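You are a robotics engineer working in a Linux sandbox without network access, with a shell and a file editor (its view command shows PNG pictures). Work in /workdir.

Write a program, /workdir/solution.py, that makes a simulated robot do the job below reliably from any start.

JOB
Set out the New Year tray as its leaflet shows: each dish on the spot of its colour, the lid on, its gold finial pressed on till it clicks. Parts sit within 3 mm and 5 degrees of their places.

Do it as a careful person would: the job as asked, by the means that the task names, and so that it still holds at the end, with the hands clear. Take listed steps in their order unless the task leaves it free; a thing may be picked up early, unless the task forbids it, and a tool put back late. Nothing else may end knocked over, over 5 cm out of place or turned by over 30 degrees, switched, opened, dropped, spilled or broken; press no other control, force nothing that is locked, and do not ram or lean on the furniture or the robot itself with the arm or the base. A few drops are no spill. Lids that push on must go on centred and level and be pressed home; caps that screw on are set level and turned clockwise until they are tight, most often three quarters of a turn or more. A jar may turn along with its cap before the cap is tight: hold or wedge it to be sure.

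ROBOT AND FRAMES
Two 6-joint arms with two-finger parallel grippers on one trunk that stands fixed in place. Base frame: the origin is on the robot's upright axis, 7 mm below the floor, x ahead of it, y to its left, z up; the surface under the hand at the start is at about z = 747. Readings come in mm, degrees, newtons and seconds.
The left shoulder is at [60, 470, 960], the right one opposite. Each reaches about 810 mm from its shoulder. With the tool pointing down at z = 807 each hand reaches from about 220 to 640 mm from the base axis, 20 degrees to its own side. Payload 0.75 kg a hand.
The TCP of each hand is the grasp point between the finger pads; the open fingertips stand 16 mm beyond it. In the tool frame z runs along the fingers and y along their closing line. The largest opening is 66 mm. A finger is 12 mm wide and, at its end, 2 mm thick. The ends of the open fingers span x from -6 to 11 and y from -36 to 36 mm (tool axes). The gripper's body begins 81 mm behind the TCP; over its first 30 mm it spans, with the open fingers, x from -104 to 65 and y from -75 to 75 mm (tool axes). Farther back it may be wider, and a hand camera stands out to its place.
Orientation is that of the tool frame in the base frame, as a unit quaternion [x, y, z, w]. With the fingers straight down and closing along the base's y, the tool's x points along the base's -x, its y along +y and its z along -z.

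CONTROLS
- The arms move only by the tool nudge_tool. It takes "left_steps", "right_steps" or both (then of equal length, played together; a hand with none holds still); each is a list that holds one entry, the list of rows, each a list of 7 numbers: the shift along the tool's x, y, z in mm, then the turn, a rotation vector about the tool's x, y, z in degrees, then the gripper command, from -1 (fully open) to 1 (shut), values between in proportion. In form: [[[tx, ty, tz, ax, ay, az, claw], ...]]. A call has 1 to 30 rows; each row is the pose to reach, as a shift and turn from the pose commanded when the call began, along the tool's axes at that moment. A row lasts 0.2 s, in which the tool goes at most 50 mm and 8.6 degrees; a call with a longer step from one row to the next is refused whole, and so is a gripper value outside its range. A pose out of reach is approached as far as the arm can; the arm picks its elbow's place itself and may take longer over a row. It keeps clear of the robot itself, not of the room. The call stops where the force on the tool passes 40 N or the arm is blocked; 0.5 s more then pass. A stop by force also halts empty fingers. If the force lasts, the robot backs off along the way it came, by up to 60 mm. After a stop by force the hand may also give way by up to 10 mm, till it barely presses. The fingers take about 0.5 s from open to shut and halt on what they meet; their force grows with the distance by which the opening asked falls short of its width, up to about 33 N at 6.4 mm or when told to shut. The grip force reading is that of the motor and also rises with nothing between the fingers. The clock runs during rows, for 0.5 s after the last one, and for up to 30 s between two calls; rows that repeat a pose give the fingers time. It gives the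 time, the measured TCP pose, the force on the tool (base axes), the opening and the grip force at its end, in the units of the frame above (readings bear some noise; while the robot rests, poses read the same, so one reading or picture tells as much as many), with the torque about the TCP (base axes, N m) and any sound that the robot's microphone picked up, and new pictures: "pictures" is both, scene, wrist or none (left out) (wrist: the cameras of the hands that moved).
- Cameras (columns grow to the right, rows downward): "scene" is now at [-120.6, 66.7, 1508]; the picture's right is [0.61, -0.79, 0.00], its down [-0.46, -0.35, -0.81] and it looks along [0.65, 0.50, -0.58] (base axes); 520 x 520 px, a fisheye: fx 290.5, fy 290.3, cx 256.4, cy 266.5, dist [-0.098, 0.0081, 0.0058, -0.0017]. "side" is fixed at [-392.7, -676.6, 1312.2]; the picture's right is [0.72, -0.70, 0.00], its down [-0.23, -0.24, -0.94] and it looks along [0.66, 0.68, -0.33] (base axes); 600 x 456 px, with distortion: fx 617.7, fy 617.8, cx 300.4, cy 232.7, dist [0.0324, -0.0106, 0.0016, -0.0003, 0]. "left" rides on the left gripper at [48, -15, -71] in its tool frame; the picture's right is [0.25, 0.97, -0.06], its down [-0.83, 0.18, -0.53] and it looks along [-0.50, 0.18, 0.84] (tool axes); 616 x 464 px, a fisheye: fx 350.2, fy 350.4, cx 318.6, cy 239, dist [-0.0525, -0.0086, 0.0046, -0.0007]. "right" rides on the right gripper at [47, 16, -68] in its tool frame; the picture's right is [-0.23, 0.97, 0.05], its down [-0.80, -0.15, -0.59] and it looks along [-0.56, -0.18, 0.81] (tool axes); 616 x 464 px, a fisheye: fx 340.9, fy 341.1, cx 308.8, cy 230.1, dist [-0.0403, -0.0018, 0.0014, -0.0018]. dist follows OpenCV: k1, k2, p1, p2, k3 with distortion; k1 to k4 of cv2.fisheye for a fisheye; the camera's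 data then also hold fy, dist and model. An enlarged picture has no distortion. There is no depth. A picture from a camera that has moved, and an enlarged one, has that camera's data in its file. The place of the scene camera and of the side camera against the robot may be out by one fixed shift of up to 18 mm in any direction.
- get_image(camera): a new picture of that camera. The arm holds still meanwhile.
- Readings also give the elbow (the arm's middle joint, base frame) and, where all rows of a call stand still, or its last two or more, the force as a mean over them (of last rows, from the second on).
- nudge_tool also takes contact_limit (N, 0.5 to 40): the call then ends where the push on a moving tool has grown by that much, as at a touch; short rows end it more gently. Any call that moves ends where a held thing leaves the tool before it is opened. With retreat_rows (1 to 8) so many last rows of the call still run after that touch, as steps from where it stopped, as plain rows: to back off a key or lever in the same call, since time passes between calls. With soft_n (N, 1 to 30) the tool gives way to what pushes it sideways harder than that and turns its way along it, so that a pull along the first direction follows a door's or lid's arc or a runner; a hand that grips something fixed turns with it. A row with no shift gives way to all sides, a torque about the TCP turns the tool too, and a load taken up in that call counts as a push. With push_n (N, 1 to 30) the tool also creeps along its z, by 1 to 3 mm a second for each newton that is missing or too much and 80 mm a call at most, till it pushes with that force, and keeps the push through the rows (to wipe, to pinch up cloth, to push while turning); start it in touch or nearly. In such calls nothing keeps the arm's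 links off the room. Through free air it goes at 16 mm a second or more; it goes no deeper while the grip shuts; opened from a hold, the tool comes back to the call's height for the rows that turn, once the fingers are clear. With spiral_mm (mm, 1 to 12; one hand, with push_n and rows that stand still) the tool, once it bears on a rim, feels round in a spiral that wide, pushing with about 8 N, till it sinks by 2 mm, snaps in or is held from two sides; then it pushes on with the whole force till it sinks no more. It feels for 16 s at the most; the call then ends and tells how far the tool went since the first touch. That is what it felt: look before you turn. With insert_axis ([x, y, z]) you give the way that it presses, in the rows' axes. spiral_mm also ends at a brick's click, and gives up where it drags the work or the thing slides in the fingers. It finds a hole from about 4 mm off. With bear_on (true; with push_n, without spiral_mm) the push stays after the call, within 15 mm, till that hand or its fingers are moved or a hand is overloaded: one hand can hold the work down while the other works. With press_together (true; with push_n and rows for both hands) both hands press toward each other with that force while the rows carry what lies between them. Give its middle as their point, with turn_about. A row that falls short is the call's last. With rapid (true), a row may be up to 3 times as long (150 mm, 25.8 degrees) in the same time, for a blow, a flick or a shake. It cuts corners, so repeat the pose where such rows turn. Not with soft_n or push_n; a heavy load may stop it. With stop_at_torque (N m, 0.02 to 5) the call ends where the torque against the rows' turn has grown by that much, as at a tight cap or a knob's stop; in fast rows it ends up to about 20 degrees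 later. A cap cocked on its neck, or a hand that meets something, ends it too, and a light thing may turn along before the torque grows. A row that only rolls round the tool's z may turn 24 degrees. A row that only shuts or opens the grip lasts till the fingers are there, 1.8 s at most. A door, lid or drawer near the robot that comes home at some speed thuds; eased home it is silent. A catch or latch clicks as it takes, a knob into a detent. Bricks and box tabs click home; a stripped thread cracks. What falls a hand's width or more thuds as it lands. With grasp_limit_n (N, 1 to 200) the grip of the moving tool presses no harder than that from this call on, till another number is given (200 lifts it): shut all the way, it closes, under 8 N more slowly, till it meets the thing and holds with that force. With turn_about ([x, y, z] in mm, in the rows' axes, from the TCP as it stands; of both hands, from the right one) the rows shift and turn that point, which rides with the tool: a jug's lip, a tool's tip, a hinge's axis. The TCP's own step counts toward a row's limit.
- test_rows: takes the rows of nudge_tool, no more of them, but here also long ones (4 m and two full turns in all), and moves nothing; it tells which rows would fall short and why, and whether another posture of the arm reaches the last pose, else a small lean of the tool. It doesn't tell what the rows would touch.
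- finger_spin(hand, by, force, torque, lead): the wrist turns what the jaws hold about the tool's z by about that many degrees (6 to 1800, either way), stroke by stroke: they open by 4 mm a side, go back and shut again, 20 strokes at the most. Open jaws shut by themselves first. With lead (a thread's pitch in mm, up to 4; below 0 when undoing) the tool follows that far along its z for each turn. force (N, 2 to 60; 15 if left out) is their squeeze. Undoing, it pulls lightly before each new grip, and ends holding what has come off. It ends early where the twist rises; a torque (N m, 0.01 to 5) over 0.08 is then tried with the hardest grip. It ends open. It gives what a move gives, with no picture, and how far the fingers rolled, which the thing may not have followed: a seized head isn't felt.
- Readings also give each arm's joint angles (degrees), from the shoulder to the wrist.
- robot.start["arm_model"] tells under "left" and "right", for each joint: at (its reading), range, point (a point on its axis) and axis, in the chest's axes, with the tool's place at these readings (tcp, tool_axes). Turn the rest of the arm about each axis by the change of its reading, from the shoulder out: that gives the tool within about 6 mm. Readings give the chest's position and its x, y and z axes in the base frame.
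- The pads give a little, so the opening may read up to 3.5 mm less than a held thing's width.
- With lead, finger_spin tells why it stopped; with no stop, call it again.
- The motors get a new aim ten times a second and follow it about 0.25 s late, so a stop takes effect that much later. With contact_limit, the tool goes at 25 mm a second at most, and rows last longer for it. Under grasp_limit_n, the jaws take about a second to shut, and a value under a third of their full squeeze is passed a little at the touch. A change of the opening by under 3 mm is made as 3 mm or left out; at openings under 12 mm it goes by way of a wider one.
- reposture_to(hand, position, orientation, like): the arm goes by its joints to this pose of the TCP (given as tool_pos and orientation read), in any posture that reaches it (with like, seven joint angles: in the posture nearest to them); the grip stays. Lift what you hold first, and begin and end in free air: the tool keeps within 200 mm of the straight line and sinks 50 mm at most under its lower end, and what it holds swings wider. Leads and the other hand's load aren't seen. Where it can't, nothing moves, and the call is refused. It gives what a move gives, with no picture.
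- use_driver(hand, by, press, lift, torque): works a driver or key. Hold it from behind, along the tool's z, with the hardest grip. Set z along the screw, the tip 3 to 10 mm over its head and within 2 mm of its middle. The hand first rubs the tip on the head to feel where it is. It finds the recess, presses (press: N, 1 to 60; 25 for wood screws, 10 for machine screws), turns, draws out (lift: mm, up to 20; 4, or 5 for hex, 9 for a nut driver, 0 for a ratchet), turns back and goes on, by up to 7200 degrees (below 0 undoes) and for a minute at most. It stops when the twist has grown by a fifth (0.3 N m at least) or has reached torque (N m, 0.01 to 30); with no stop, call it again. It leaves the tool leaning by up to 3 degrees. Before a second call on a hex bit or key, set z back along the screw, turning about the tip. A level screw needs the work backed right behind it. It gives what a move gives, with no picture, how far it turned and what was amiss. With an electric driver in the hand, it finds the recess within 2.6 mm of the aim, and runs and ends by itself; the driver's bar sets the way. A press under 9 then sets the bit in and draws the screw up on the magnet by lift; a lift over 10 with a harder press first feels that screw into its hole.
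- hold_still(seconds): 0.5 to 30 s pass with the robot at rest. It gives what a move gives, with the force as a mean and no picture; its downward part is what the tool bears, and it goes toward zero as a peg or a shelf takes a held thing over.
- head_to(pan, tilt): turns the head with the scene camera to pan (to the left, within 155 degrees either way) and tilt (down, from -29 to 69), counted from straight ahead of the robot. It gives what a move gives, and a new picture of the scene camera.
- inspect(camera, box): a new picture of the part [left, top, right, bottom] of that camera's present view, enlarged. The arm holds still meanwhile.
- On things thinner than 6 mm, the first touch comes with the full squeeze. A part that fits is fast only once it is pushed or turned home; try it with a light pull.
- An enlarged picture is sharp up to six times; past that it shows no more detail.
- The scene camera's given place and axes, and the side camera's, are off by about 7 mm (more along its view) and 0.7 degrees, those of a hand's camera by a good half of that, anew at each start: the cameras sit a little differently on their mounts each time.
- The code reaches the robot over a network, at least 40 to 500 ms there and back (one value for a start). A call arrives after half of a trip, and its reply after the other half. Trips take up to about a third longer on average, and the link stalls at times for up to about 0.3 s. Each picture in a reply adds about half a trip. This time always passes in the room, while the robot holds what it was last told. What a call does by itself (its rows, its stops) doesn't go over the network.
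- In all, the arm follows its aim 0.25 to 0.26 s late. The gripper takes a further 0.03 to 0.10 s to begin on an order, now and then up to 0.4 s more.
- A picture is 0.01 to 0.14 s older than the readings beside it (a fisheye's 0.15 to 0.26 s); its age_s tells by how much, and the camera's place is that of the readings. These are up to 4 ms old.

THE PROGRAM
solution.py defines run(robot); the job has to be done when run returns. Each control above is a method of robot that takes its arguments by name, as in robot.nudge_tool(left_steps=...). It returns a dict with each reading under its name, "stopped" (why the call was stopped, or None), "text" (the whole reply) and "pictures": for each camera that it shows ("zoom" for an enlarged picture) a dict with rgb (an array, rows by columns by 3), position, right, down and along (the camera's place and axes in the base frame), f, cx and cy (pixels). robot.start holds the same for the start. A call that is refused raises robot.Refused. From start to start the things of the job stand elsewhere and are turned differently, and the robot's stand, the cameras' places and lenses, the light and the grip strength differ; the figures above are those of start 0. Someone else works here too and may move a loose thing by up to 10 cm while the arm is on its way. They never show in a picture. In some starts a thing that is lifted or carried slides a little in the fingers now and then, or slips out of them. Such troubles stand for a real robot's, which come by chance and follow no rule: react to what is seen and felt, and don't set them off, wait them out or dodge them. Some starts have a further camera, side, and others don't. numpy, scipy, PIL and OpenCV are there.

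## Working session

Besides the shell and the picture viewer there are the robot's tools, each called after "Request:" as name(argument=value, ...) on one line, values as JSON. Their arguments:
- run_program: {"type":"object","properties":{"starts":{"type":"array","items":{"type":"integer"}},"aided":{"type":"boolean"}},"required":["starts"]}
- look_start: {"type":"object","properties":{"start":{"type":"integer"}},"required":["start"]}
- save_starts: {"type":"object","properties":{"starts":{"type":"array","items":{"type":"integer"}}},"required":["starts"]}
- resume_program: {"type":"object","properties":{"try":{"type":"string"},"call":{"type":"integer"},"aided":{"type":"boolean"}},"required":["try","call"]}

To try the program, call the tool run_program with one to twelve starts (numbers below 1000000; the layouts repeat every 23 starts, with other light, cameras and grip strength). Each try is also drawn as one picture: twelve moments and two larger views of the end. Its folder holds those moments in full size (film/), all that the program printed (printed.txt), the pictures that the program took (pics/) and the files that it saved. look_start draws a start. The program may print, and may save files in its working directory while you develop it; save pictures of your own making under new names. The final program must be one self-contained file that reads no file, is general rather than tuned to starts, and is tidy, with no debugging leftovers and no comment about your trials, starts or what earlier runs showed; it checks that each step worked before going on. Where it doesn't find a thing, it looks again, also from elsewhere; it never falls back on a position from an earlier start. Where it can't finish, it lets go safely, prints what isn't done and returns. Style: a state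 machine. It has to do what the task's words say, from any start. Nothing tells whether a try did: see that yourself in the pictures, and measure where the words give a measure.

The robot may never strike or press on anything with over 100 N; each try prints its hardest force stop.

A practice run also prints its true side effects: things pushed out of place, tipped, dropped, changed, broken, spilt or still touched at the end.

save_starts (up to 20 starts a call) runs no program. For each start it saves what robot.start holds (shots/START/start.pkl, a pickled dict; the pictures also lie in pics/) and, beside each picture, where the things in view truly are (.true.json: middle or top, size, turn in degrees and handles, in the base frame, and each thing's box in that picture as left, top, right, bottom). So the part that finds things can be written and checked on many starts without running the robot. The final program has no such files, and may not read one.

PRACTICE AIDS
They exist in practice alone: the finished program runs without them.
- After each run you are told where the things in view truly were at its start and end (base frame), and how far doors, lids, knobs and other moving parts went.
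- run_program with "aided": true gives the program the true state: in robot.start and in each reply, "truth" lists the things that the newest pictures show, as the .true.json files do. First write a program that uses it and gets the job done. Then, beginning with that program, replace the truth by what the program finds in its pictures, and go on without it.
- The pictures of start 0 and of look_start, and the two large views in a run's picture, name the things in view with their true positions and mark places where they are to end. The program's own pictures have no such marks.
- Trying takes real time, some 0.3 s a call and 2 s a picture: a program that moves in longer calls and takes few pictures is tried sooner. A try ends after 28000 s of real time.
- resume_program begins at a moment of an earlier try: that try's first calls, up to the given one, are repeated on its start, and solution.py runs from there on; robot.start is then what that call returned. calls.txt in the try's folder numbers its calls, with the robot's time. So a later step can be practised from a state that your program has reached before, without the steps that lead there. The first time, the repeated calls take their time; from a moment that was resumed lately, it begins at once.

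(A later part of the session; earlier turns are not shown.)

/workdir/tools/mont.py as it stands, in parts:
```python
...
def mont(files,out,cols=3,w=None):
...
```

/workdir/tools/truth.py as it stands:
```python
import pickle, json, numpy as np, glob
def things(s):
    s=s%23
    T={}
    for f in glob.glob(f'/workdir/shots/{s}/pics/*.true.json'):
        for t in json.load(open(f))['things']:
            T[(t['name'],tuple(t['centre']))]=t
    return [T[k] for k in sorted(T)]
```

View /tmp/m1.png

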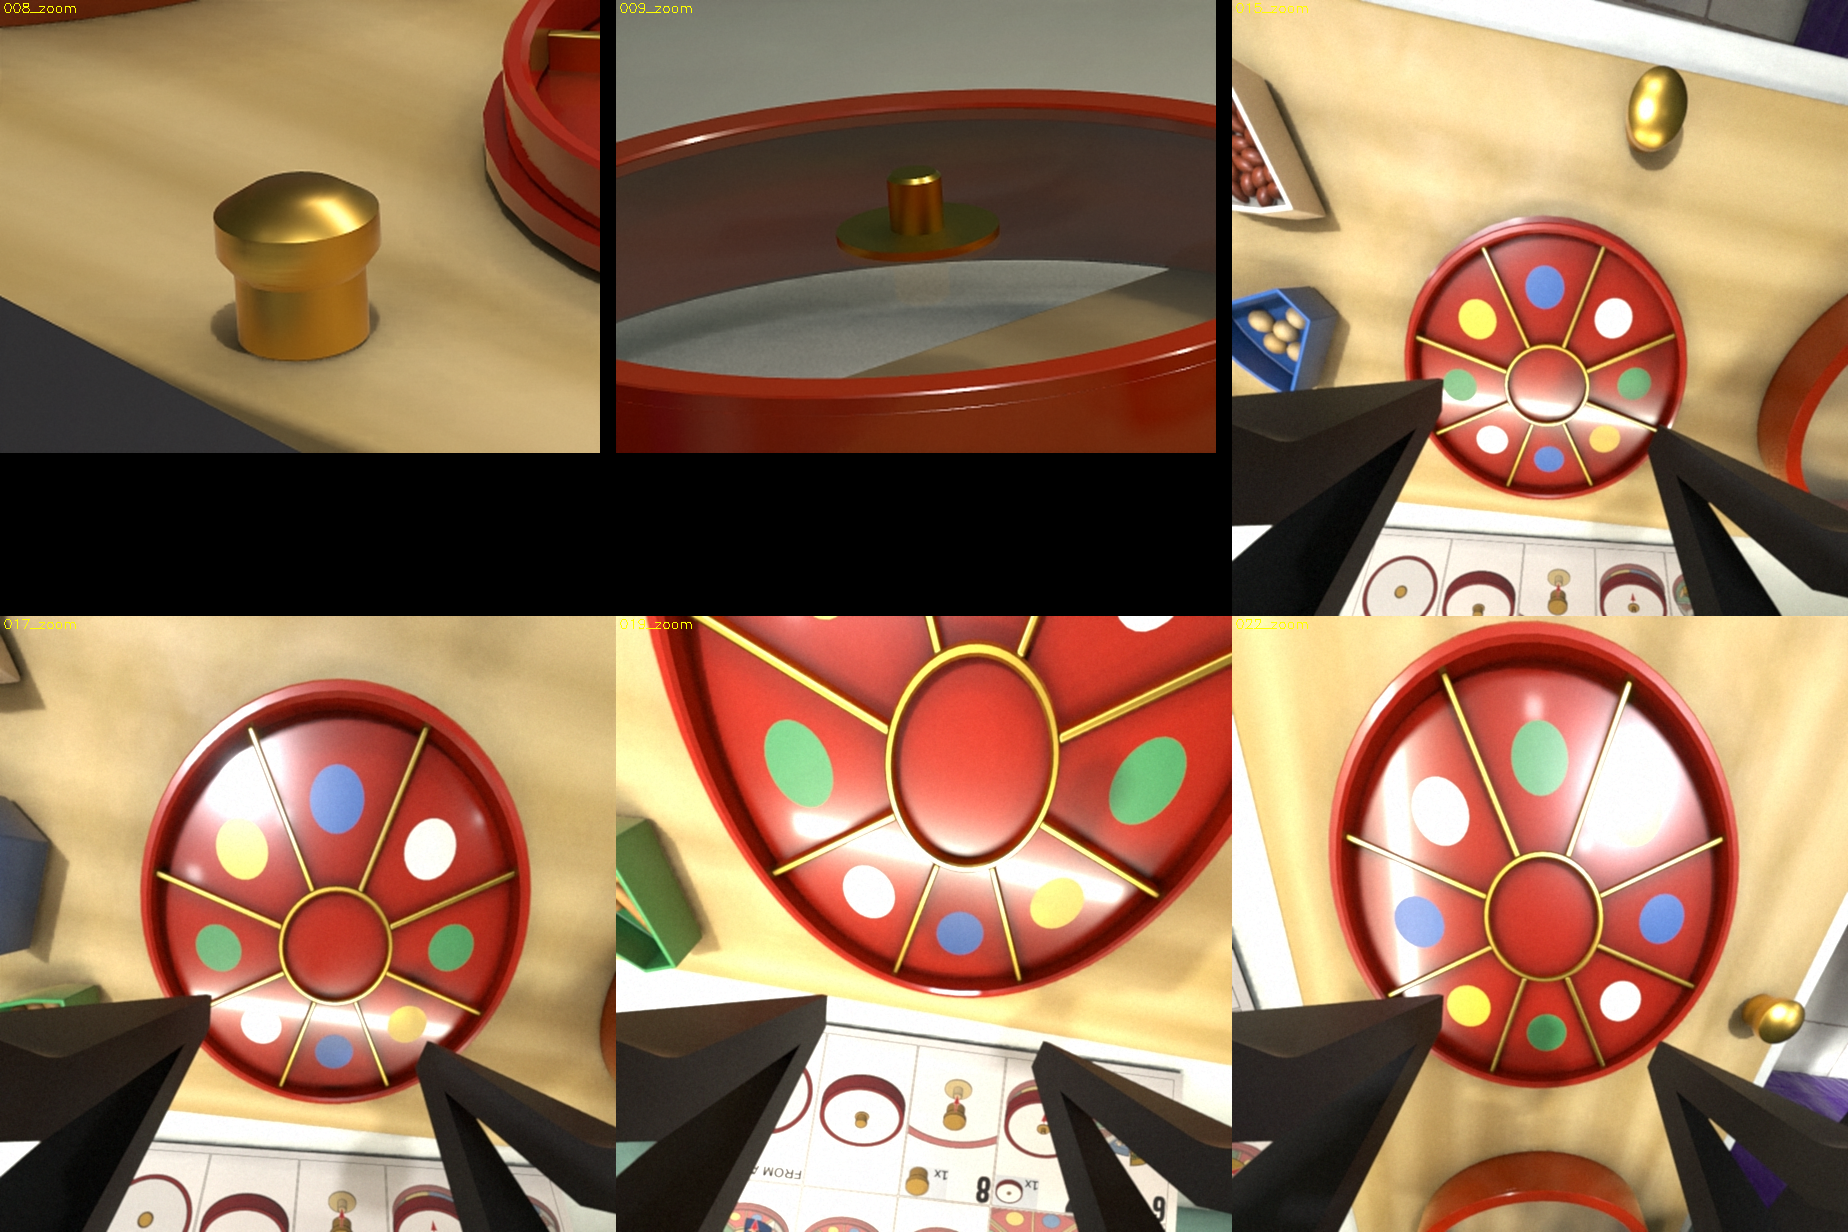

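View /tmp/m2.png

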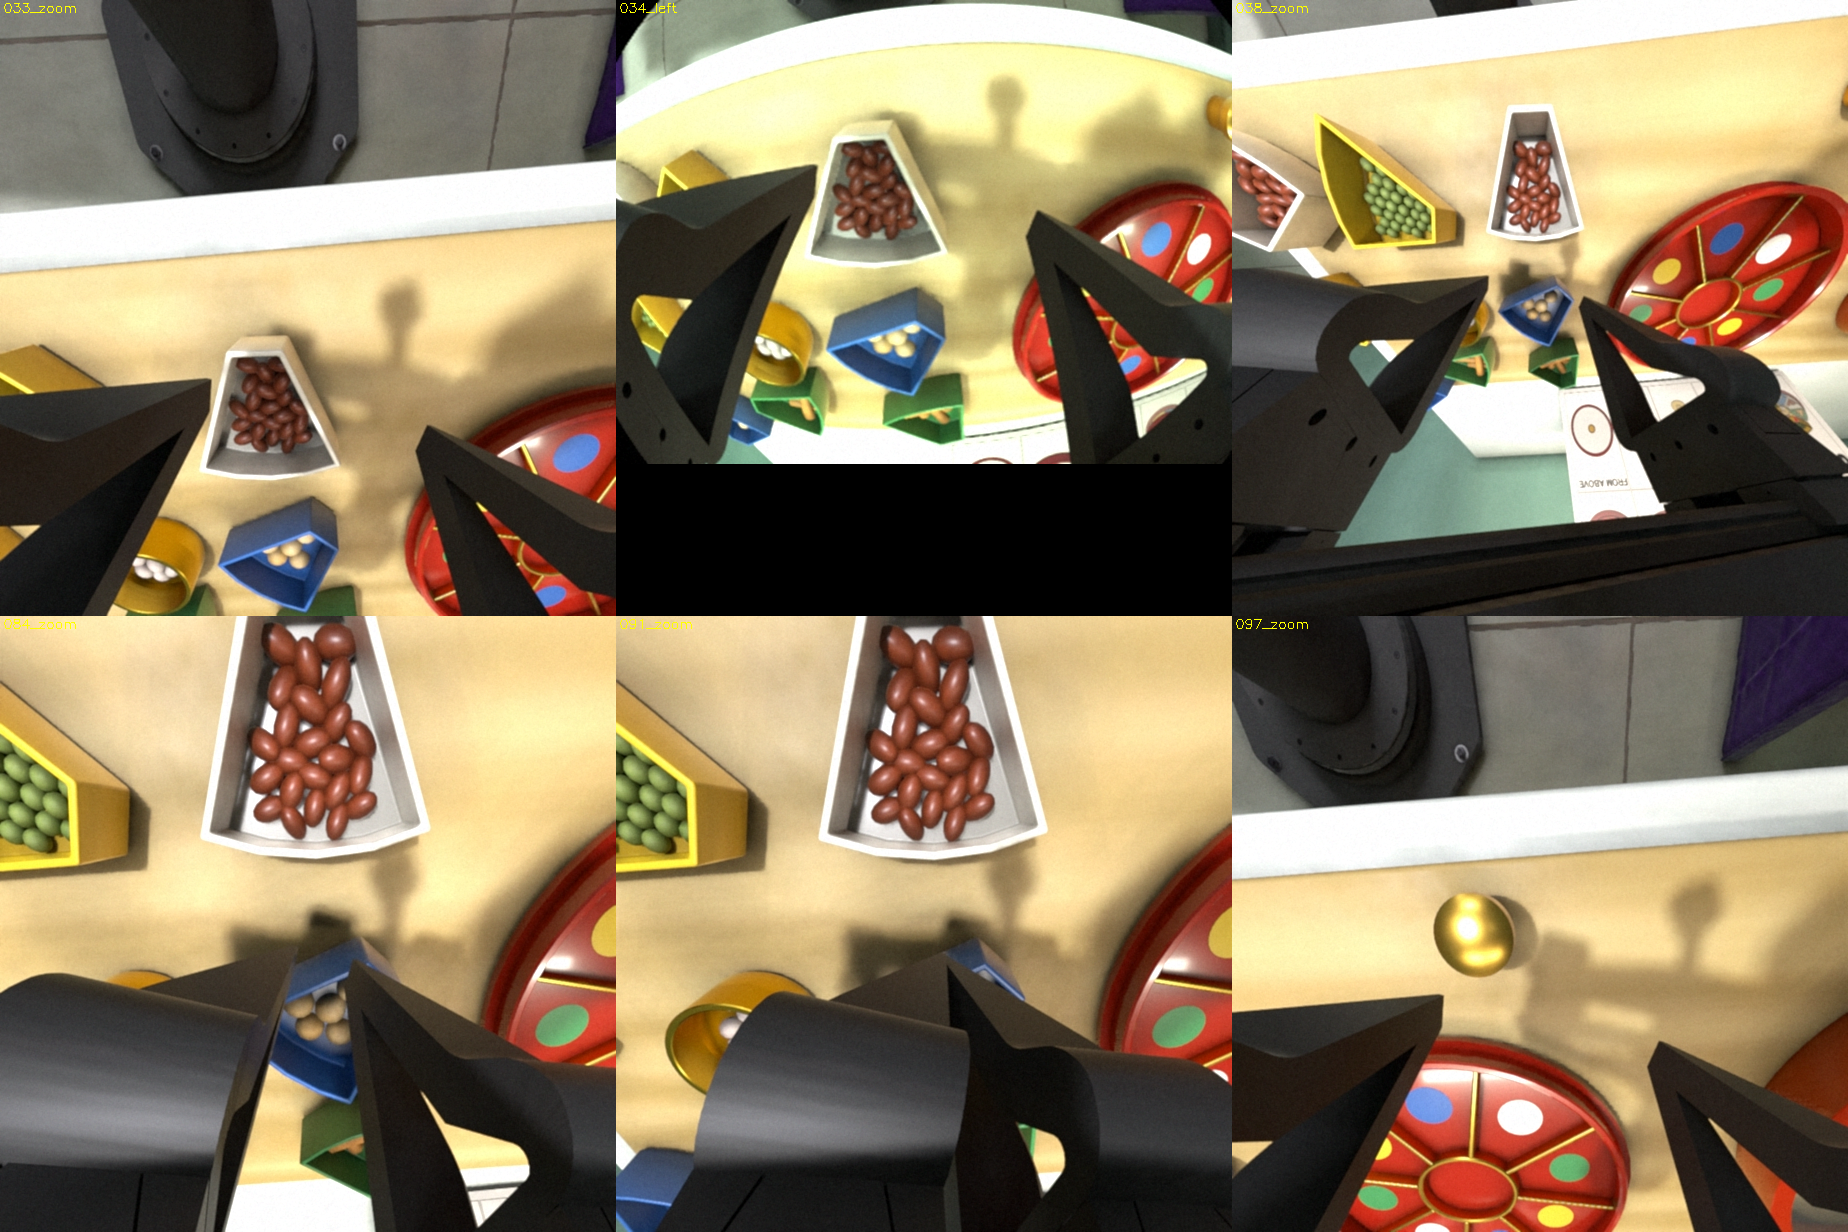

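```bash
cd /workdir; cat > tools/geo.py <<'E'
"""dev: multi-view parametric edge fitting"""
import numpy as np, cv2, pickle
from scipy.spatial.transform import Rotation as Rot
from scipy.optimize import least_squares
from scipy import ndimage as ndi
np.set_printoptions(precision=2,suppress=True,linewidth=200)
def pose(p=(0,0,0),R=None):
    T=np.eye(4);T[:3,3]=p
    if R is not None:T[:3,:3]=R
    return T
def Rz(a): return Rot.from_euler('z',a,degrees=True).as_matrix()
def rv(R): return Rot.from_matrix(R[:3,:3]).as_rotvec(degrees=True)
def vr(v): return Rot.from_rotvec(v,degrees=True).as_matrix()
def tw(x): return pose(x[:3],vr(x[3:6]))
inv=np.linalg.inv
def ap(T,P): return P@T[:3,:3].T+T[:3,3]
class View:
    def __init__(s,p):
        s.p=p; s.rgb=p['rgb']; s.im=cv2.GaussianBlur(p['rgb'].astype(np.float32),(0,0),0.7)
        R=np.array([p['right'],p['down'],p['along']]).T; u,_,v=np.linalg.svd(R); s.T=pose(p['position'],u@v)
    def proj(s,P):
        p=s.p
        if p.get('model')=='fisheye':
            r=np.hypot(P[...,0],P[...,1])+1e-9; t=np.arctan2(r,P[...,2]);k=p['dist']
            m=t*(1+k[0]*t**2+k[1]*t**4+k[2]*t**6+k[3]*t**8)/r
        else: m=1/np.maximum(P[...,2],1)
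        return np.stack([p['cx']+p['f']*m*P[...,0],p['cy']+p.get('fy',p['f'])*m*P[...,1]],-1)
    def ray(s,uv):
        p=s.p;uv=np.array(uv,float);x=(uv[...,0]-p['cx'])/p['f'];y=(uv[...,1]-p['cy'])/p.get('fy',p['f'])
        if p.get('model')=='fisheye':
            td=np.hypot(x,y)+1e-9;t=td.copy();k=p['dist']
            for _ in range(20): t=td/(1+k[0]*t**2+k[1]*t**4+k[2]*t**6+k[3]*t**8)
            return np.stack([np.sin(t)*x/td,np.sin(t)*y/td,np.cos(t)],-1)
        d=np.stack([x,y,np.ones_like(x)],-1); return d/np.linalg.norm(d,axis=-1,keepdims=True)
    def search(s,Pc,Dc,w,thr=4,dark=45):
        uv=s.proj(Pc);t=s.proj(Pc+Dc*0.1)-uv;t/=np.linalg.norm(t,axis=1,keepdims=True)+1e-9;n=np.stack([-t[:,1],t[:,0]],1)
        o=np.arange(-w-1,w+1.01,0.25); prof=0
        for k in(-1.5,0,1.5):
            q=(uv[:,None]+n[:,None]*o[None,:,None]+k*t[:,None]).astype(np.float32)
            prof=prof+cv2.remap(s.im,q[...,0],q[...,1],cv2.INTER_CUBIC,borderMode=cv2.BORDER_REPLICATE)/3
        g=np.linalg.norm(ndi.gaussian_filter1d(prof,2,axis=1,order=1),axis=2)*4
        pk=(g[:,1:-1]>=g[:,:-2])&(g[:,1:-1]>g[:,2:])&(g[:,1:-1]>thr)&(abs(o[1:-1])<=w)
        sc=np.where(pk,np.sqrt(g[:,1:-1])*np.exp(-0.5*(o[1:-1]/(0.6*w))**2),0);j=sc.argmax(1)+1
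        H,W=s.rgb.shape[:2]
        ok=(sc.max(1)>0)&(uv>3).all(1)&(uv[:,0]<W-4)&(uv[:,1]<H-4)&(Pc[:,2]>10)&(prof.max(2).min(1)>dark)
        return ok,uv+n*o[j,None],n
def circ(r,z,n=96,c=(0,0)):
    a=(np.arange(n)+.5)*2*np.pi/n;u=np.stack([np.cos(a),np.sin(a),0*a],1)
    return u*r+[c[0],c[1],z],np.stack([-u[:,1],u[:,0],0*a],1),u
def seg(a,b,n,m=0.08):
    a=np.array(a,float);b=np.array(b,float);t=np.linspace(m,1-m,n)[:,None]
    return a+(b-a)*t,np.repeat([(b-a)/np.linalg.norm(b-a)],n,0)
def draw(v,Pc,k=2,col=(0,255,0),im=None):
    if im is None: im=cv2.resize(v.rgb[...,::-1],None,fx=k,fy=k,interpolation=cv2.INTER_CUBIC)
    for u in (v.proj(Pc)+.5)*k-.5:
        if abs(u).max()<1e4: cv2.circle(im,(int(round(u[0])),int(round(u[1]))),0 if k<2 else 1,col,-1)
    return im
def bundle(model,par,free,views,Ts,ws=(3,2,1.5,1.5),fixT=(),dark=45,extra=None):
    """model(par,eye,i)->P,D,vis ; Ts: object->camera"""
    par=dict(par);Ts=list(Ts)
    for w in ws:
        obs=[]
        for i,(v,T) in enumerate(zip(views,Ts)):
            eye=inv(T)[:3,3];P,D,vis=model(par,eye,i);ok,q,n=v.search(ap(T,P),D@T[:3,:3].T,w,dark=dark);ok&=vis;obs.append((eye,ok,q[ok],n[ok]))
        def one(i,p,x):
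            eye,ok,q,n=obs[i];P=model(p,eye,i)[0][ok]
            return ((views[i].proj(ap(Ts[i]@tw(x),P))-q)*n).sum(1)
        nf=len(free);N=nf+6*len(views)
        for it in range(3):
            A=np.eye(N)*1e-3;b=np.zeros(N);rs=[]
            for i in range(len(views)):
                r=one(i,par,np.zeros(6));rs.append(r)
                J=np.array([(one(i,{**par,k:par[k]+.01},np.zeros(6))-r)/.01 for k in free]+[(one(i,par,np.eye(6)[k]*.01)-r)/.01 for k in range(6)]).T
                W=1/(1+(r/(w*.25))**2);ix=np.r_[np.arange(nf),nf+6*i+np.arange(6)].astype(int)
                A[np.ix_(ix,ix)]+=J.T@(J*W[:,None]);b[ix]+=J.T@(W*r)
                for k in fixT: A[nf+6*i+k,nf+6*i+k]+=1e9
            x=-np.linalg.solve(A,b)
            for k,d in zip(free,x): par[k]+=d
            Ts=[T@tw(x[nf+6*i:nf+6*i+6]) for i,T in enumerate(Ts)]
    return par,Ts,[(len(r),round(float(np.median(abs(r))),2)) for r in rs]
def fmt(p): return {k:round(float(v),2) for k,v in p.items()}
E
cat > /tmp/tray.py <<'E'
import sys; sys.path.insert(0,'/workdir/tools')
from geo import *; from mont import mont
log=pickle.load(open('/workdir/runs/004_start0/log.pkl','rb'))
V=[View(r['pictures']['zoom']) for t,r in log if t in('tray','s_tray','d_tray')]
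Tw=pose([467,334,759],Rz(-75))
# spots by colour
for v in V:
    hsv=cv2.cvtColor(v.rgb,cv2.COLOR_RGB2HSV);out=[]
    for name,lo,hi in(('g',55,85),('b',100,125)):
        m=((hsv[...,0]>lo)&(hsv[...,0]<hi)&(hsv[...,1]>70)&(hsv[...,2]>70)).astype(np.uint8)
        n,l,st,c=cv2.connectedComponentsWithStats(m)
        for i in range(1,n):
            if st[i,4]<300: continue
            d=v.T[:3,:3]@v.ray(c[i]);P=v.T[:3,3]+d*(767-v.T[2,3])/d[2];q=ap(inv(Tw),P)
            if np.hypot(*q[:2])<110: out.append((name,q[:2].round().tolist(),round(np.degrees(np.arctan2(q[1],q[0])))))
    print(out)
E
python3 /tmp/tray.py
```

```text
[('g', [-82.0, -4.0], -177), ('g', [58.0, -6.0], -6), ('b', [-11.0, 65.0], 100), ('b', [-13.0, -75.0], -100)]
[('g', [-97.0, 23.0], 166), ('g', [46.0, 21.0], 25), ('b', [-26.0, 94.0], 105), ('b', [-25.0, -47.0], -118)]
[('g', [-83.0, 3.0], 178), ('b', [-11.0, -68.0], -99), ('b', [-10.0, 75.0], 98)]
[('g', [62.0, -2.0], -2), ('g', [-80.0, 2.0], 179), ('b', [-9.0, -70.0], -97), ('b', [-7.0, 74.0], 95)]
[('g', [69.0, -4.0], -3), ('g', [-72.0, 1.0], 179), ('b', [1.0, 70.0], 89)]
[('g', [68.0, 10.0], 9), ('g', [-75.0, 5.0], 176), ('b', [-4.0, -66.0], -93), ('b', [-2.0, 74.0], 92)]
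[('g', [-77.0, 9.0], 173), ('b', [-4.0, 80.0], 93), ('b', [-6.0, -61.0], -96)]
[('g', [67.0, 10.0], 8), ('g', [-75.0, 4.0], 177), ('b', [-4.0, -67.0], -93), ('b', [-3.0, 73.0], 92)]
[('g', [-83.0, 5.0], 176), ('g', [58.0, 2.0], 2), ('b', [-8.0, 79.0], 96)]
```

```bash
cd /workdir; cat > /tmp/tray.py <<'E'
import sys; sys.path.insert(0,'/workdir/tools')
from geo import *; from mont import mont
log=pickle.load(open('/workdir/runs/004_start0/log.pkl','rb'))
LL=[r for t,r in log if t in('tray','s_tray','d_tray')]
V=[View(r['pictures']['zoom']) for r in LL]
Tw=pose([467,334,759],Rz(-75)); S=226/216
par=dict(R=108,hb=8,ro=104,ri=101,H=22,zf=8,zd=15,wd=1,d0=33,d1=100,ci=30,co=32.5,zc=15,sr=67.5,sp=13)
def model(p,eye,i,level=2):
    eye=eye/S;o=[]
    def inside(P):
        t=(p['H']-P[:,2])/(eye[2]-P[:,2]);Q=P+(eye-P)*t[:,None];return np.hypot(Q[:,0],Q[:,1])<p['ri']-.5
    for k in range(8):
        a=np.radians(45*k);P,D,u=circ(p['sp'],p['zf'],20,(p['sr']*np.cos(a),p['sr']*np.sin(a)));o.append((P,D,inside(P)&((eye[2]>0.6*np.linalg.norm(eye))|(u@eye<0))))
        if level:
          for sg in(-1,1):
            P,D=seg([p['d0'],sg*p['wd'],p['zd']],[p['d1'],sg*p['wd'],p['zd']],10);R=Rz(22.5+45*k);P=P@R.T;o.append((P,D@R.T,inside(P)))
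    if level:
        for r in('ci','co'): P,D,u=circ(p[r],p['zc'],40);o.append((P,D,inside(P)))
    if level>1:
        for r in('ri','ro'): P,D,u=circ(p[r],p['H']);o.append((P,D,np.ones(len(P),bool)))
        for z in(0,p['hb']): P,D,u=circ(p['R'],z);o.append((P,D,((eye-P)*u).sum(1)>0))
    P,D,v=[np.concatenate(x) for x in zip(*o)];return P*S,D,v
if __name__=='__main__':
  Ts=[]
  for v in V:
    hsv=cv2.cvtColor(v.rgb,cv2.COLOR_RGB2HSV);X=[];U=[]
    for name,lo,hi in(('g',55,85),('b',100,125)):
        m=((hsv[...,0]>lo)&(hsv[...,0]<hi)&(hsv[...,1]>70)&(hsv[...,2]>70)).astype(np.uint8)
        n,l,st,c=cv2.connectedComponentsWithStats(m)
        for i in range(1,n):
            if st[i,4]<300: continue
            d=v.T[:3,:3]@v.ray(c[i]);P=v.T[:3,3]+d*(767-v.T[2,3])/d[2];q=ap(inv(Tw),P)
            if np.hypot(*q[:2])<110:
                a=np.round(np.arctan2(q[1],q[0])/np.pi*2)*np.pi/2;X.append([70.6*np.cos(a),70.6*np.sin(a),8]);U.append(c[i])
    T0=inv(v.T)@Tw
    x=least_squares(lambda x:np.r_[(v.proj(ap(T0@tw(x),np.array(X)))-U).ravel(),x/[20,20,10,3,3,3]*.5],np.zeros(6)).x;Ts.append(T0@tw(x))
  par,Ts,rs=bundle(lambda p,e,i:model(p,e,i,0),par,['sp'],V,Ts,(8,5,3,2));print(rs)
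  par,Ts,rs=bundle(lambda p,e,i:model(p,e,i,1),par,['sp','zd','wd','ci','co','zc'],V,Ts,(3,2,2,1.5));print(rs,fmt(par))
  par,Ts,rs=bundle(model,par,['sp','zd','wd','ci','co','zc','ri','ro','H','R','hb','zf'],V,Ts,(4,3,2,2,1.5));print(rs,fmt(par))
  ims=[]
  for v,T,r in zip(V,Ts,LL):
    P,D,vis=model(par,inv(T)[:3,3],0);ims.append(draw(v,ap(T,P[vis])))
    true=Tw@inv(T);print(r['cam'],'cam err',true[:3,3]-v.T[:3,3],rv(true@inv(v.T)),'tcp err',ap(true@inv(v.T),np.array(r['left_tool_pos']))-r['left_tool_pos'],r['left_joint angles'])
  mont([ims[1],ims[3][100:1000,200:1100]],'/tmp/m1.png',2)
  pickle.dump((par,Ts),open('/tmp/tray.pkl','wb'))
E
python3 /tmp/tray.py
```

```text
[(160, 0.25), (80, 0.02), (160, 0.22), (155, 0.2), (104, 0.21), (147, 0.23), (157, 0.23), (145, 0.24), (145, 0.23)]
[(400, 0.25), (310, 0.28), (391, 0.24), (391, 0.23), (293, 0.24), (387, 0.25), (386, 0.24), (381, 0.25), (385, 0.24)] {'R': 108.0, 'hb': 8.0, 'ro': 104.0, 'ri': 101.0, 'H': 22.0, 'zf': 8.0, 'zd': 15.11, 'wd': 1.03, 'd0': 33.0, 'd1': 100.0, 'ci': 29.78, 'co': 31.69, 'zc': 15.28, 'sr': 67.5, 'sp': 13.01}
[(674, 0.24), (557, 0.24), (560, 0.25), (562, 0.24), (395, 0.23), (567, 0.25), (536, 0.24), (559, 0.25), (541, 0.25)] {'R': 107.14, 'hb': 7.73, 'ro': 101.89, 'ri': 101.89, 'H': 21.59, 'zf': 7.94, 'zd': 14.98, 'wd': 1.03, 'd0': 33.0, 'd1': 100.0, 'ci': 29.76, 'co': 31.62, 'zc': 15.6, 'sr': 67.5, 'sp': 13.01}
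scene cam err [  3.85 -20.94   8.21] [ 0.05 -0.05  0.63] tcp err [ -2.63 -15.64   9.16] [-35.4, -3.3, 0.0, 101.2, 0.4, 82.8, -35.5]
side cam err [  1.37 -14.68  -3.07] [-0.03  0.26  0.04] tcp err [ -0.82 -14.36  -7.09] [-35.4, -3.3, 0.0, 101.2, 0.4, 82.8, -35.5]
left cam err [1.85 4.06 1.12] [-3.53  0.33  0.36] tcp err [ 1.35 -0.19  0.04] [20.6, 9.8, 0.0, 98.8, 0.2, 72.0, 20.5]
left cam err [2.48 4.29 1.29] [-3.32  0.17  0.65] tcp err [2.1  0.55 0.35] [18.6, 21.8, 0.0, 91.0, 0.1, 68.0, 18.6]
left cam err [1.82 5.87 2.02] [-2.3   0.41  1.36] tcp err [1.1  5.72 0.84] [20.8, 14.2, 0.0, 108.0, -15.0, 36.4, 31.3]
left cam err [0.06 6.48 2.44] [-2.99  0.7   0.76] tcp err [-1.47  2.39  0.19] [15.2, 18.0, 0.0, 97.1, 0.0, 65.2, 104.9]
left cam err [-3.24  4.89  0.07] [-3.37  0.97  0.89] tcp err [-4.49 -0.15  0.8 ] [18.5, 16.8, 0.0, 100.2, 0.2, 64.0, 175.0]
left cam err [0.67 6.5  2.81] [-2.95  0.6   0.73] tcp err [-0.73  2.61  0.35] [14.9, 19.9, 0.0, 94.3, 0.5, 66.2, 91.7]
left cam err [-0.22  1.65 -2.01] [-3.81  0.25  0.71] tcp err [ 0.02 -2.72  0.83] [21.2, 20.4, 0.0, 93.3, 0.3, 66.4, -51.7]
```

View /tmp/m1.png

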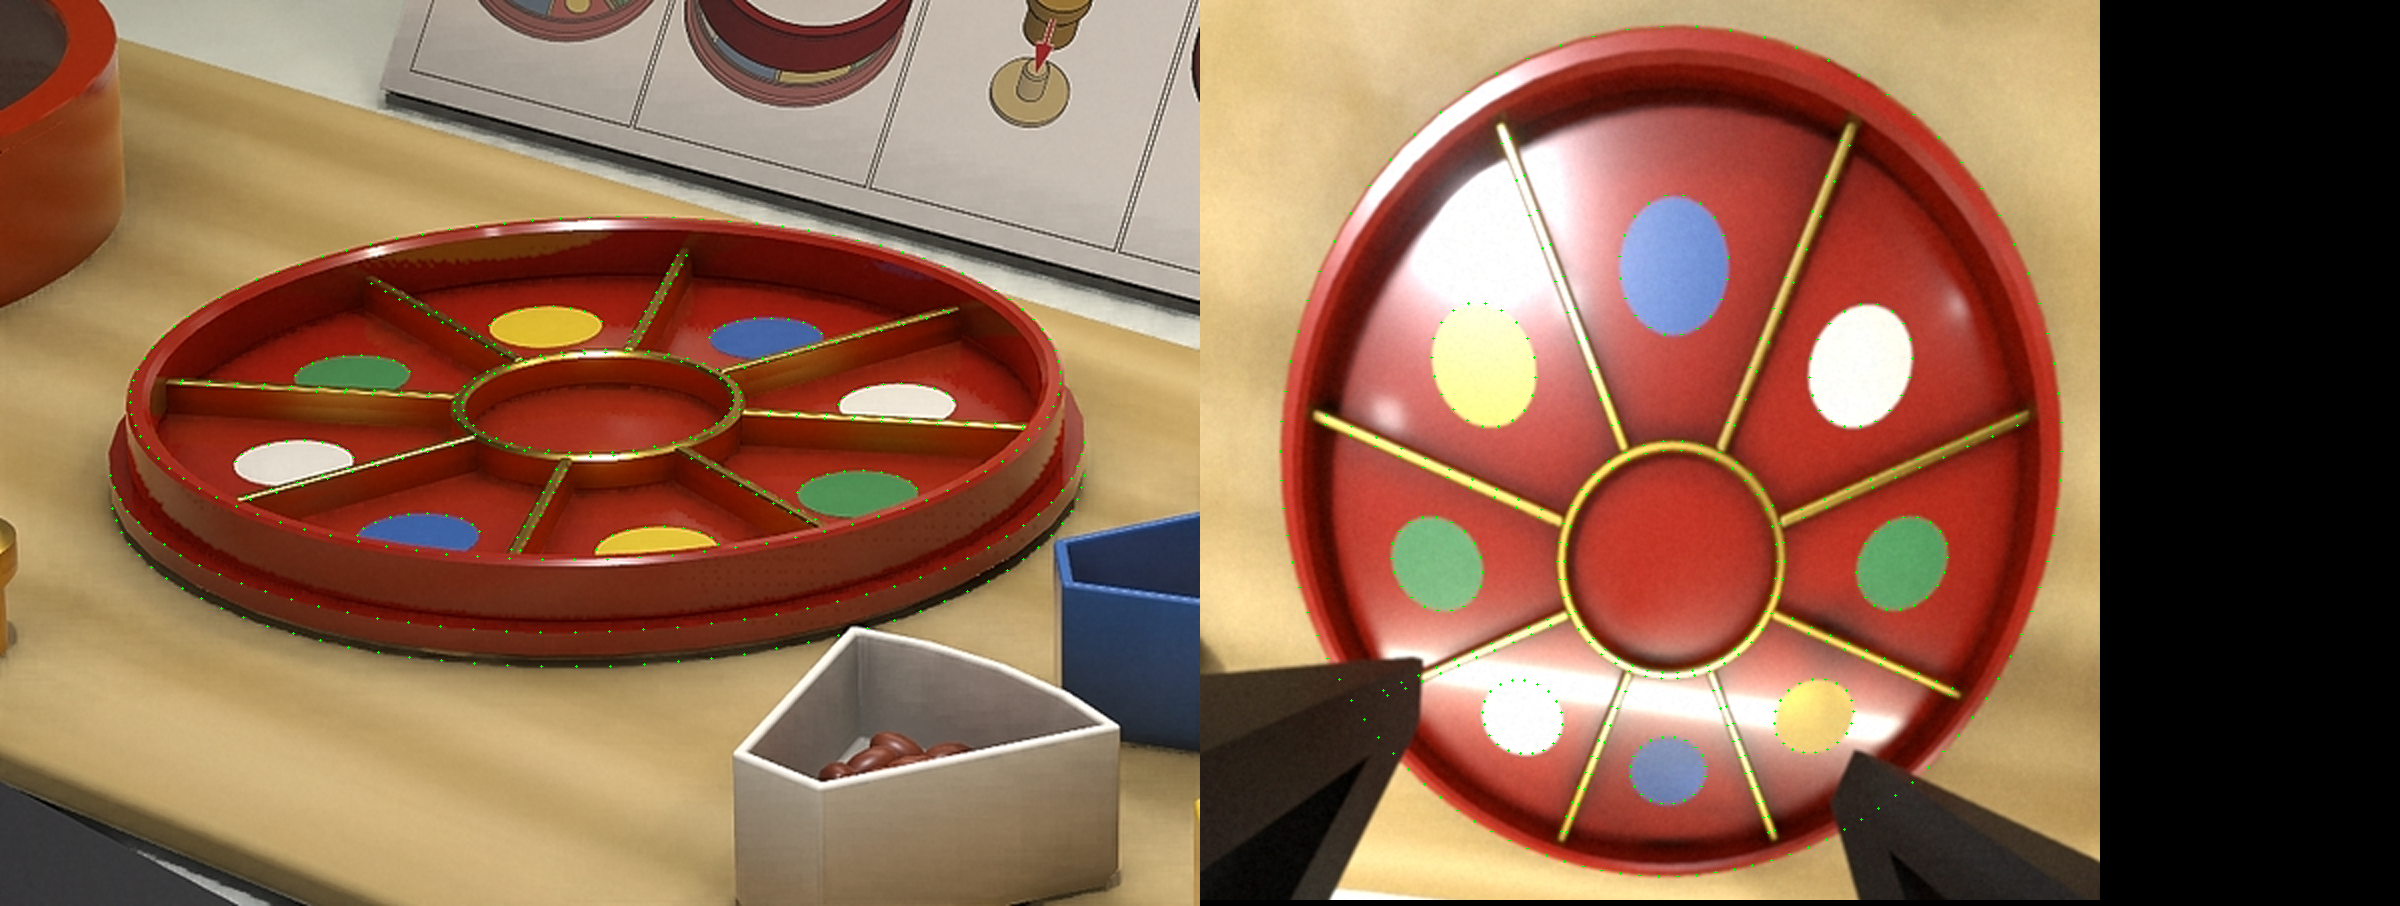

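```bash
cd /workdir; sed -i 's/ro=104,ri=101,H=22/ro=102.8,ri=99.5,H=22/; s/sr=67.5/sr=68/; s/d1=100/d1=98/' /tmp/tray.py; python3 /tmp/tray.py | sed -n 3,5p
cat > /tmp/dish.py <<'E'
import sys; sys.path.insert(0,'/workdir/tools')
from geo import *; from mont import mont; from truth import things
log=pickle.load(open('/workdir/runs/004_start0/log.pkl','rb'))
tp,tT=pickle.load(open('/tmp/tray.pkl','rb'))
Tw=pose([467,334,759],Rz(-75)); S=226/216
cam={'scene':Tw@inv(tT[0]),'side':Tw@inv(tT[1])}
def get(tag,k=0):
    r=[r for t,r in log if t==tag][k];v=View(r['pictures']['zoom'])
    if r['cam'] in cam: v.T=cam[r['cam']]
    return v
par=dict(x0=-32.2,y0=11.5,x1=25.5,y1=35.3,x2=30.5,y2=18,x3=32.2,t=2,H=34)
def poly(p): return np.array([[p['x0'],-p['y0']],[p['x1'],-p['y1']],[p['x2'],-p['y2']],[p['x3'],0],[p['x2'],p['y2']],[p['x1'],p['y1']],[p['x0'],p['y0']]])
def inset(V,t):
    e=np.roll(V,-1,0)-V;n=np.stack([e[:,1],-e[:,0]],1);n/=np.linalg.norm(n,axis=1,keepdims=True);m=np.roll(n,1,0)
    return V-t*(n+m)/(1+(n*m).sum(1,keepdims=True)),n
def model(p,eye,i):
    eye=eye/S;V=poly(p);I,n=inset(V,p['t']);o=[];f=((eye[:2]-V)*n).sum(1)>0
    for k in range(7):
        j=(k+1)%7;m=[16,5,5,5,5,16,7][k]
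        for Q,z,vis in((V,p['H'],1),(I,p['H'],1),(V,0,f[k])):
            P,D=seg([*Q[k],z],[*Q[j],z],m);o.append((P,D,np.full(m,bool(vis))))
        P,D=seg([*V[k],0],[*V[k],p['H']],8);o.append((P,D,np.full(8,f[k]!=f[k-1])))
    P,D,v=[np.concatenate(x) for x in zip(*o)];return P*S,D,v
if __name__=='__main__':
  V=[];Ts=[];tr=[]
  for tag in('s_dish','d_dish','d_tray'):
    v=get(tag)
    for t in things(0):
        if 'dish' in t['name']:
            W=pose([*t['centre'][:2],759],Rz(t['yaw']));T=inv(v.T)@W;u=v.proj(T[:3,3])
            if 50<u[0]<v.rgb.shape[1]-50 and 60<u[1]<v.rgb.shape[0]-20: V.append(v);Ts.append(T);tr.append(W)
  par,Ts,rs=bundle(model,par,['y0','x1','y1','x2','y2','x3','t','H'],V,Ts,(4,3,2,2,1.5),fixT=(2,3,4));print(rs,fmt(par))
  for v,T,W in zip(V,Ts,tr): print((inv(W)@v.T@T)[:2,3],rv(inv(W)@v.T@T)[2].round(1),end=';')
  # hand views
  HV=[];HT=[]
  for tag,k,uv in(('dish',0,[(201,471),(340,467),(291,350),(227,350),(271,478)]),('dish',2,[(256,231),(352,230),(320,105),(276,105),(304,240)])):
    v=get(tag,k);Q=poly(par);X=np.c_[Q[[1,5,6,0,3]],np.full(5,par['H'])]*S;T0=inv(v.T)@pose([369,130,759],Rz(4))
    x=least_squares(lambda x:np.r_[(v.proj(ap(T0@tw(x),X))-uv).ravel(),x/[20,20,10,3,3,3]*.5],np.zeros(6)).x;HT.append(T0@tw(x));HV.append(v)
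  for tag,k in(('dish',1),):
    v=get(tag,k);HV.append(v);HT.append(inv(v.T)@HV[1].T@HT[1])
  p2,HT,rs=bundle(model,par,['y0','x1','y1','x2','y2','t'],HV,HT,(3,2,2,1.5));print('\n',rs,fmt(p2))
  for v,T in zip(HV,HT): true=pose([369,130,759],Rz(4))@inv(T);print(true[:3,3]-v.T[:3,3],rv(true@inv(v.T)))
  # profiles of round things: rectify on the vertical plane through the axis
  ims=[]
  for tag,c,hw,z0,z1,k in(('d_fin',(299,355),22,-8,38,12),('d_stud',(409,628),22,30,70,12)):
    v=get(tag);d=np.array([*c,0])-v.T[:3,3];el=np.degrees(np.arctan2(v.T[2,3]-775,np.hypot(*d[:2])));d[2]=0;d/=np.linalg.norm(d);e=np.cross(d,[0,0,1]);print(tag,'elev',el)
    a,z=np.meshgrid(np.arange(-hw,hw,1/k),np.arange(z1,z0,-1/k));P=np.array([*c,759.])+S*(a[...,None]*e+z[...,None]*[0,0,1])
    q=v.proj(ap(inv(v.T),P)).astype(np.float32);im=cv2.remap(v.rgb[...,::-1],q[...,0],q[...,1],cv2.INTER_CUBIC);im=cv2.convertScaleAbs(im,alpha=1.3)
    for x in range(-20,21,5):
        for zz in range(-5,71,5):
            cv2.circle(im,((x+hw)*k,(z1-zz)*k),1,(255,255,0),-1)
            if x==-20: cv2.putText(im,str(zz),(0,(z1-zz)*k),0,.4,(255,255,255))
    ims.append(im)
  mont(ims,'/tmp/m1.png',2)
E
python3 /tmp/dish.py
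```

```text
[(661, 0.25), (550, 0.24), (527, 0.25), (550, 0.24), (387, 0.24), (543, 0.25), (528, 0.24), (539, 0.25), (526, 0.25)] {'R': 107.87, 'hb': 7.77, 'ro': 102.63, 'ri': 99.81, 'H': 21.69, 'zf': 7.94, 'zd': 15.04, 'wd': 1.04, 'd0': 33.0, 'd1': 98.0, 'ci': 29.99, 'co': 31.85, 'zc': 15.66, 'sr': 68.0, 'sp': 13.11}
scene cam err [  0.02 -23.25  12.92] [ 0.06 -0.05  0.64] tcp err [ -6.51 -17.78  14.05] [-35.4, -3.3, 0.0, 101.2, 0.4, 82.8, -35.5]
side cam err [ -4.08 -21.36   0.7 ] [-0.03  0.28  0.04] tcp err [ -6.33 -21.05  -3.5 ] [-35.4, -3.3, 0.0, 101.2, 0.4, 82.8, -35.5]
[(118, 0.42), (151, 0.23), (149, 0.23), (173, 0.21), (157, 0.24), (148, 0.22), (112, 0.25), (137, 0.15), (154, 0.23), (151, 0.23)] {'x0': -32.2, 'y0': 11.4, 'x1': 25.06, 'y1': 35.0, 'x2': 30.08, 'y2': 18.87, 'x3': 31.9, 't': 2.14, 'H': 33.33}
[-0.38  0.33] 0.6;[-0.43 -1.31] 0.2;[-0.4   0.86] 0.1;[ 1.04 -0.97] -0.1;[ 1.71 -0.32] -0.1;[-1.74 -0.27] 0.1;[-0.49 -0.24] 0.2;[0.15 1.02] -0.0;[ 0.6  -0.99] -0.1;[ 1.48 -0.66] -0.2;
 [(143, 0.4), (118, 0.49), (111, 0.18)] {'x0': -32.2, 'y0': 11.36, 'x1': 25.34, 'y1': 34.54, 'x2': 30.26, 'y2': 17.72, 'x3': 31.9, 't': 2.45, 'H': 33.33}
[-2.23 -3.21 -1.41] [-0.65 -0.7   2.16]
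[10.56  4.98  1.02] [-2.85  4.53  0.89]
[10.02  6.96  1.4 ] [-3.79  4.29  0.91]
d_fin elev 23.08385139831569
d_stud elev 19.12016639306984
```

View /tmp/m1.png

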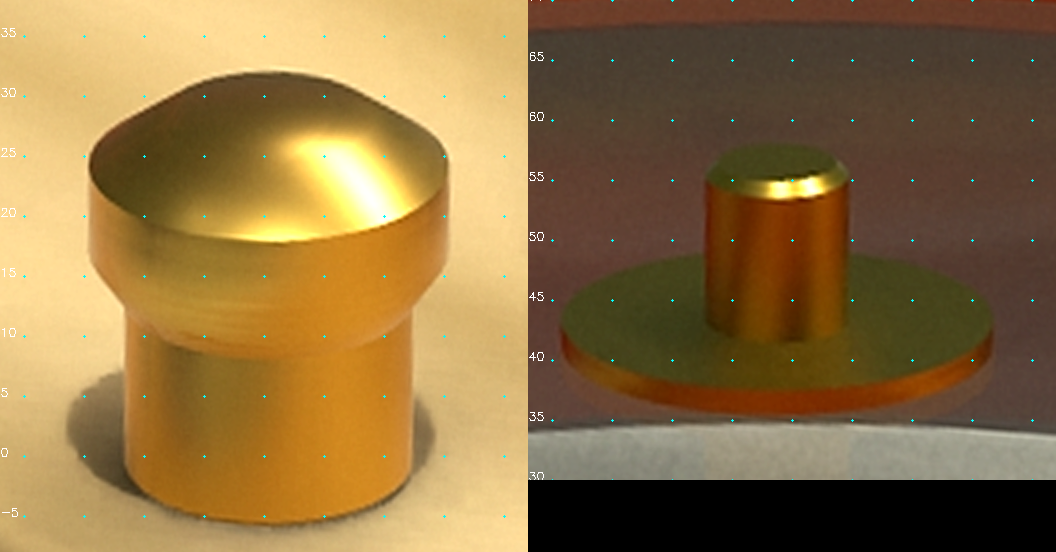

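```bash
cd /workdir; cp /tmp/tray.py /tmp/dish.py exp/ 2>/dev/null; ls . tools exp /tmp/*.pkl
cat > /tmp/lid.py <<'E'
import sys; sys.path[:0]=['/workdir/tools','/workdir/exp']
from geo import *; from mont import mont; from dish import get,S
def lid(p,eye,i):
    eye=eye/S;o=[]
    for r,z,mode in((p['R'],p['H'],0),(p['rw'],p['H'],0),(p['R'],0,1),(p['ri'],0,2)):
        P,D,u=circ(r,z);f=((eye-P)*u).sum(1)
        if mode==2:
            t=(p['H']-P[:,2])/(eye[2]-P[:,2]);Q=P+(eye-P)*t[:,None];vis=np.hypot(Q[:,0],Q[:,1])<p['rw']-2
        else: vis=f>0 if mode else np.ones(len(P),bool)
        o.append((P,D,vis))
    d=np.hypot(*eye[:2])
    for sg in(-1,1):
        a=np.arctan2(eye[1],eye[0])+sg*np.arccos(min(1,p['R']/d));c=p['R']*np.array([np.cos(a),np.sin(a)]);P,D=seg([*c,0],[*c,p['H']],10);o.append((P,D,np.full(10,d>p['R'])))
    P,D,v=[np.concatenate(x) for x in zip(*o)];return P*S,D,v
V=[get('d_lid'),get('s_lid'),get('d_stud')];W=pose([409,628,759])
par,Ts,rs=bundle(lid,dict(R=108,H=44,rw=96,ri=104.5),['R','H','rw','ri'],V[:2],[inv(v.T)@W for v in V[:2]],(6,4,3,2,1.5),fixT=(2,3,4,5));print(rs,fmt(par))
ims=[]
for v,T in zip(V,Ts): P,D,vis=lid(par,inv(T)[:3,3],0);ims.append(draw(v,ap(T,P[vis]),1));print((inv(W)@v.T@T)[:3,3])
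V=[get('d_dish'),get('s_dish')];W=pose([489,45,759])
par,Ts,rs=bundle(lid,dict(R=28.7,H=34,rw=26.7,ri=26.7),['R','H','rw'],V,[inv(v.T)@W for v in V],(4,3,2,1.5),fixT=(2,3,4,5));print(rs,fmt(par))
v=get('lid');ims.append(v.rgb[...,::-1])
mont(ims,'/tmp/m1.png',3)
from truth import things
for n in ('candy cup','green pea dish','lid finial','window lid','new year tray'):
    a=np.array([[t['size'] for t in things(s) if t['name']==n][0] for s in range(23)]);b=np.array([[t['size'][0] for t in things(s) if t['name']=='new year tray'][0] for s in range(23)])
    print(n,a.sum(0)/b.sum()*216)
E
python3 /tmp/lid.py
```

```text
/tmp/tray.pkl

.:
exp
pics
runs
shots
solution.py
start0
tools

exp:
base.py
dish.py
tray.py

tools:
geo.py
mont.py
truth.py
[(284, 0.27), (286, 0.25)] {'R': 107.9, 'H': 42.08, 'rw': 96.04, 'ri': 105.42}
[-1.28  0.49  0.  ]
[-1.98  0.11 -0.  ]
[(202, 0.21), (250, 0.32)] {'R': 28.45, 'H': 33.87, 'rw': 26.18, 'ri': 26.7}
candy cup [57.55 57.55 34.02]
green pea dish [64.31 70.64 34.02]
lid finial [30.03 30.03 29.04]
window lid [216.   216.    56.99]
new year tray [216.   216.    21.93]
```

View /tmp/m1.png

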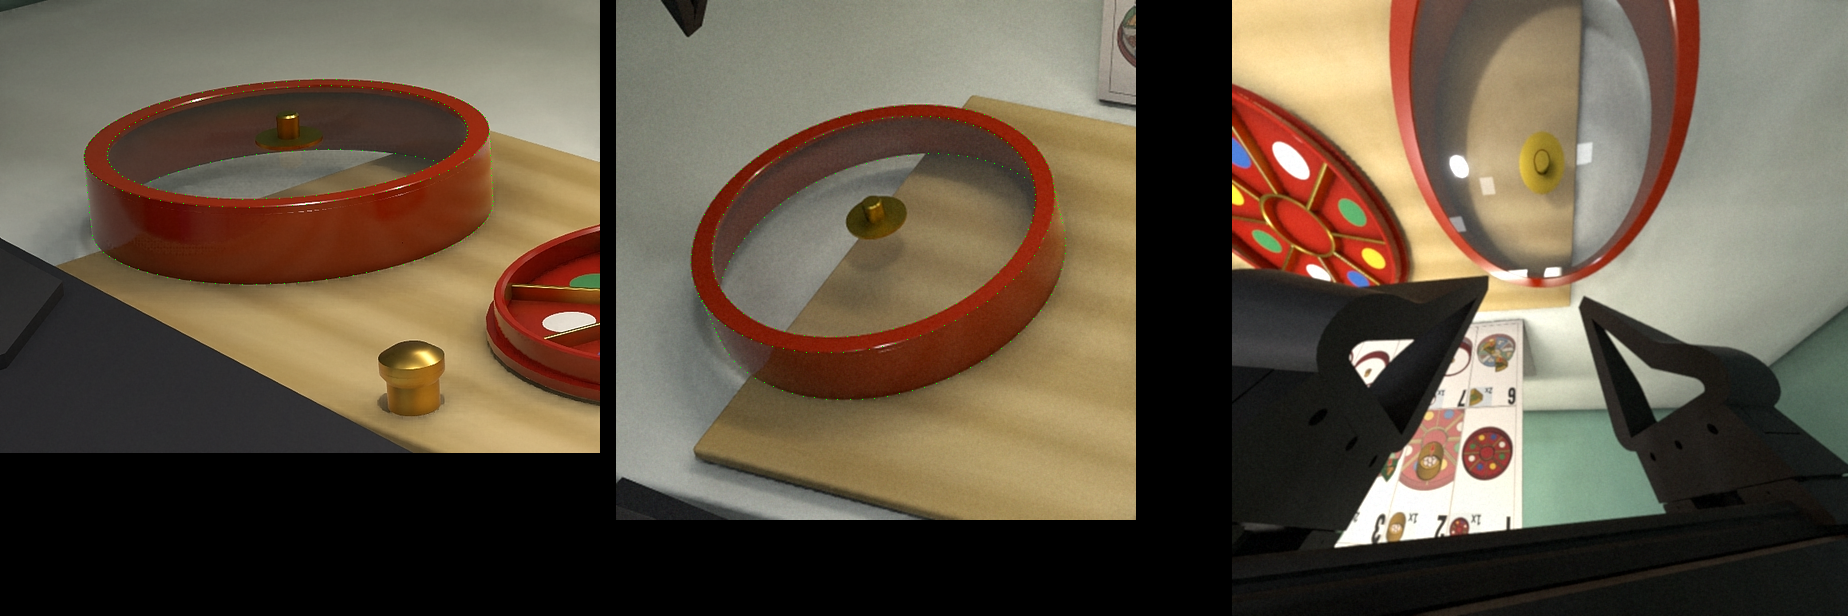

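```bash
cd /workdir; cat > /tmp/f.py <<'E'
import sys; sys.path[:0]=['/workdir/tools','/workdir/exp']
from geo import *; from mont import mont
ims=[]
for s in (1,2,3,5,8,14):
    d=pickle.load(open(f'/workdir/shots/{s}/start.pkl','rb'))
    for h in('left','right'):
        v=View(d['pictures'][h]);X=inv(v.T)@pose(d[h+'_tool_pos'],Rot.from_quat(d[h+'_orientation']).as_matrix())
        im=v.rgb[...,::-1].copy();im=(255*(im/255)**.7).astype(np.uint8)
        for u in v.proj(ap(X,np.array([[x,y,16.] for x in(-6,6) for y in(-33,33)]))): cv2.circle(im,(int(u[0]),int(u[1])),2,(255,0,255),-1)
        ims.append(im)
mont(ims,'/tmp/m1.png',4,480)
E
python3 /tmp/f.py
```

```text
(no output)
```

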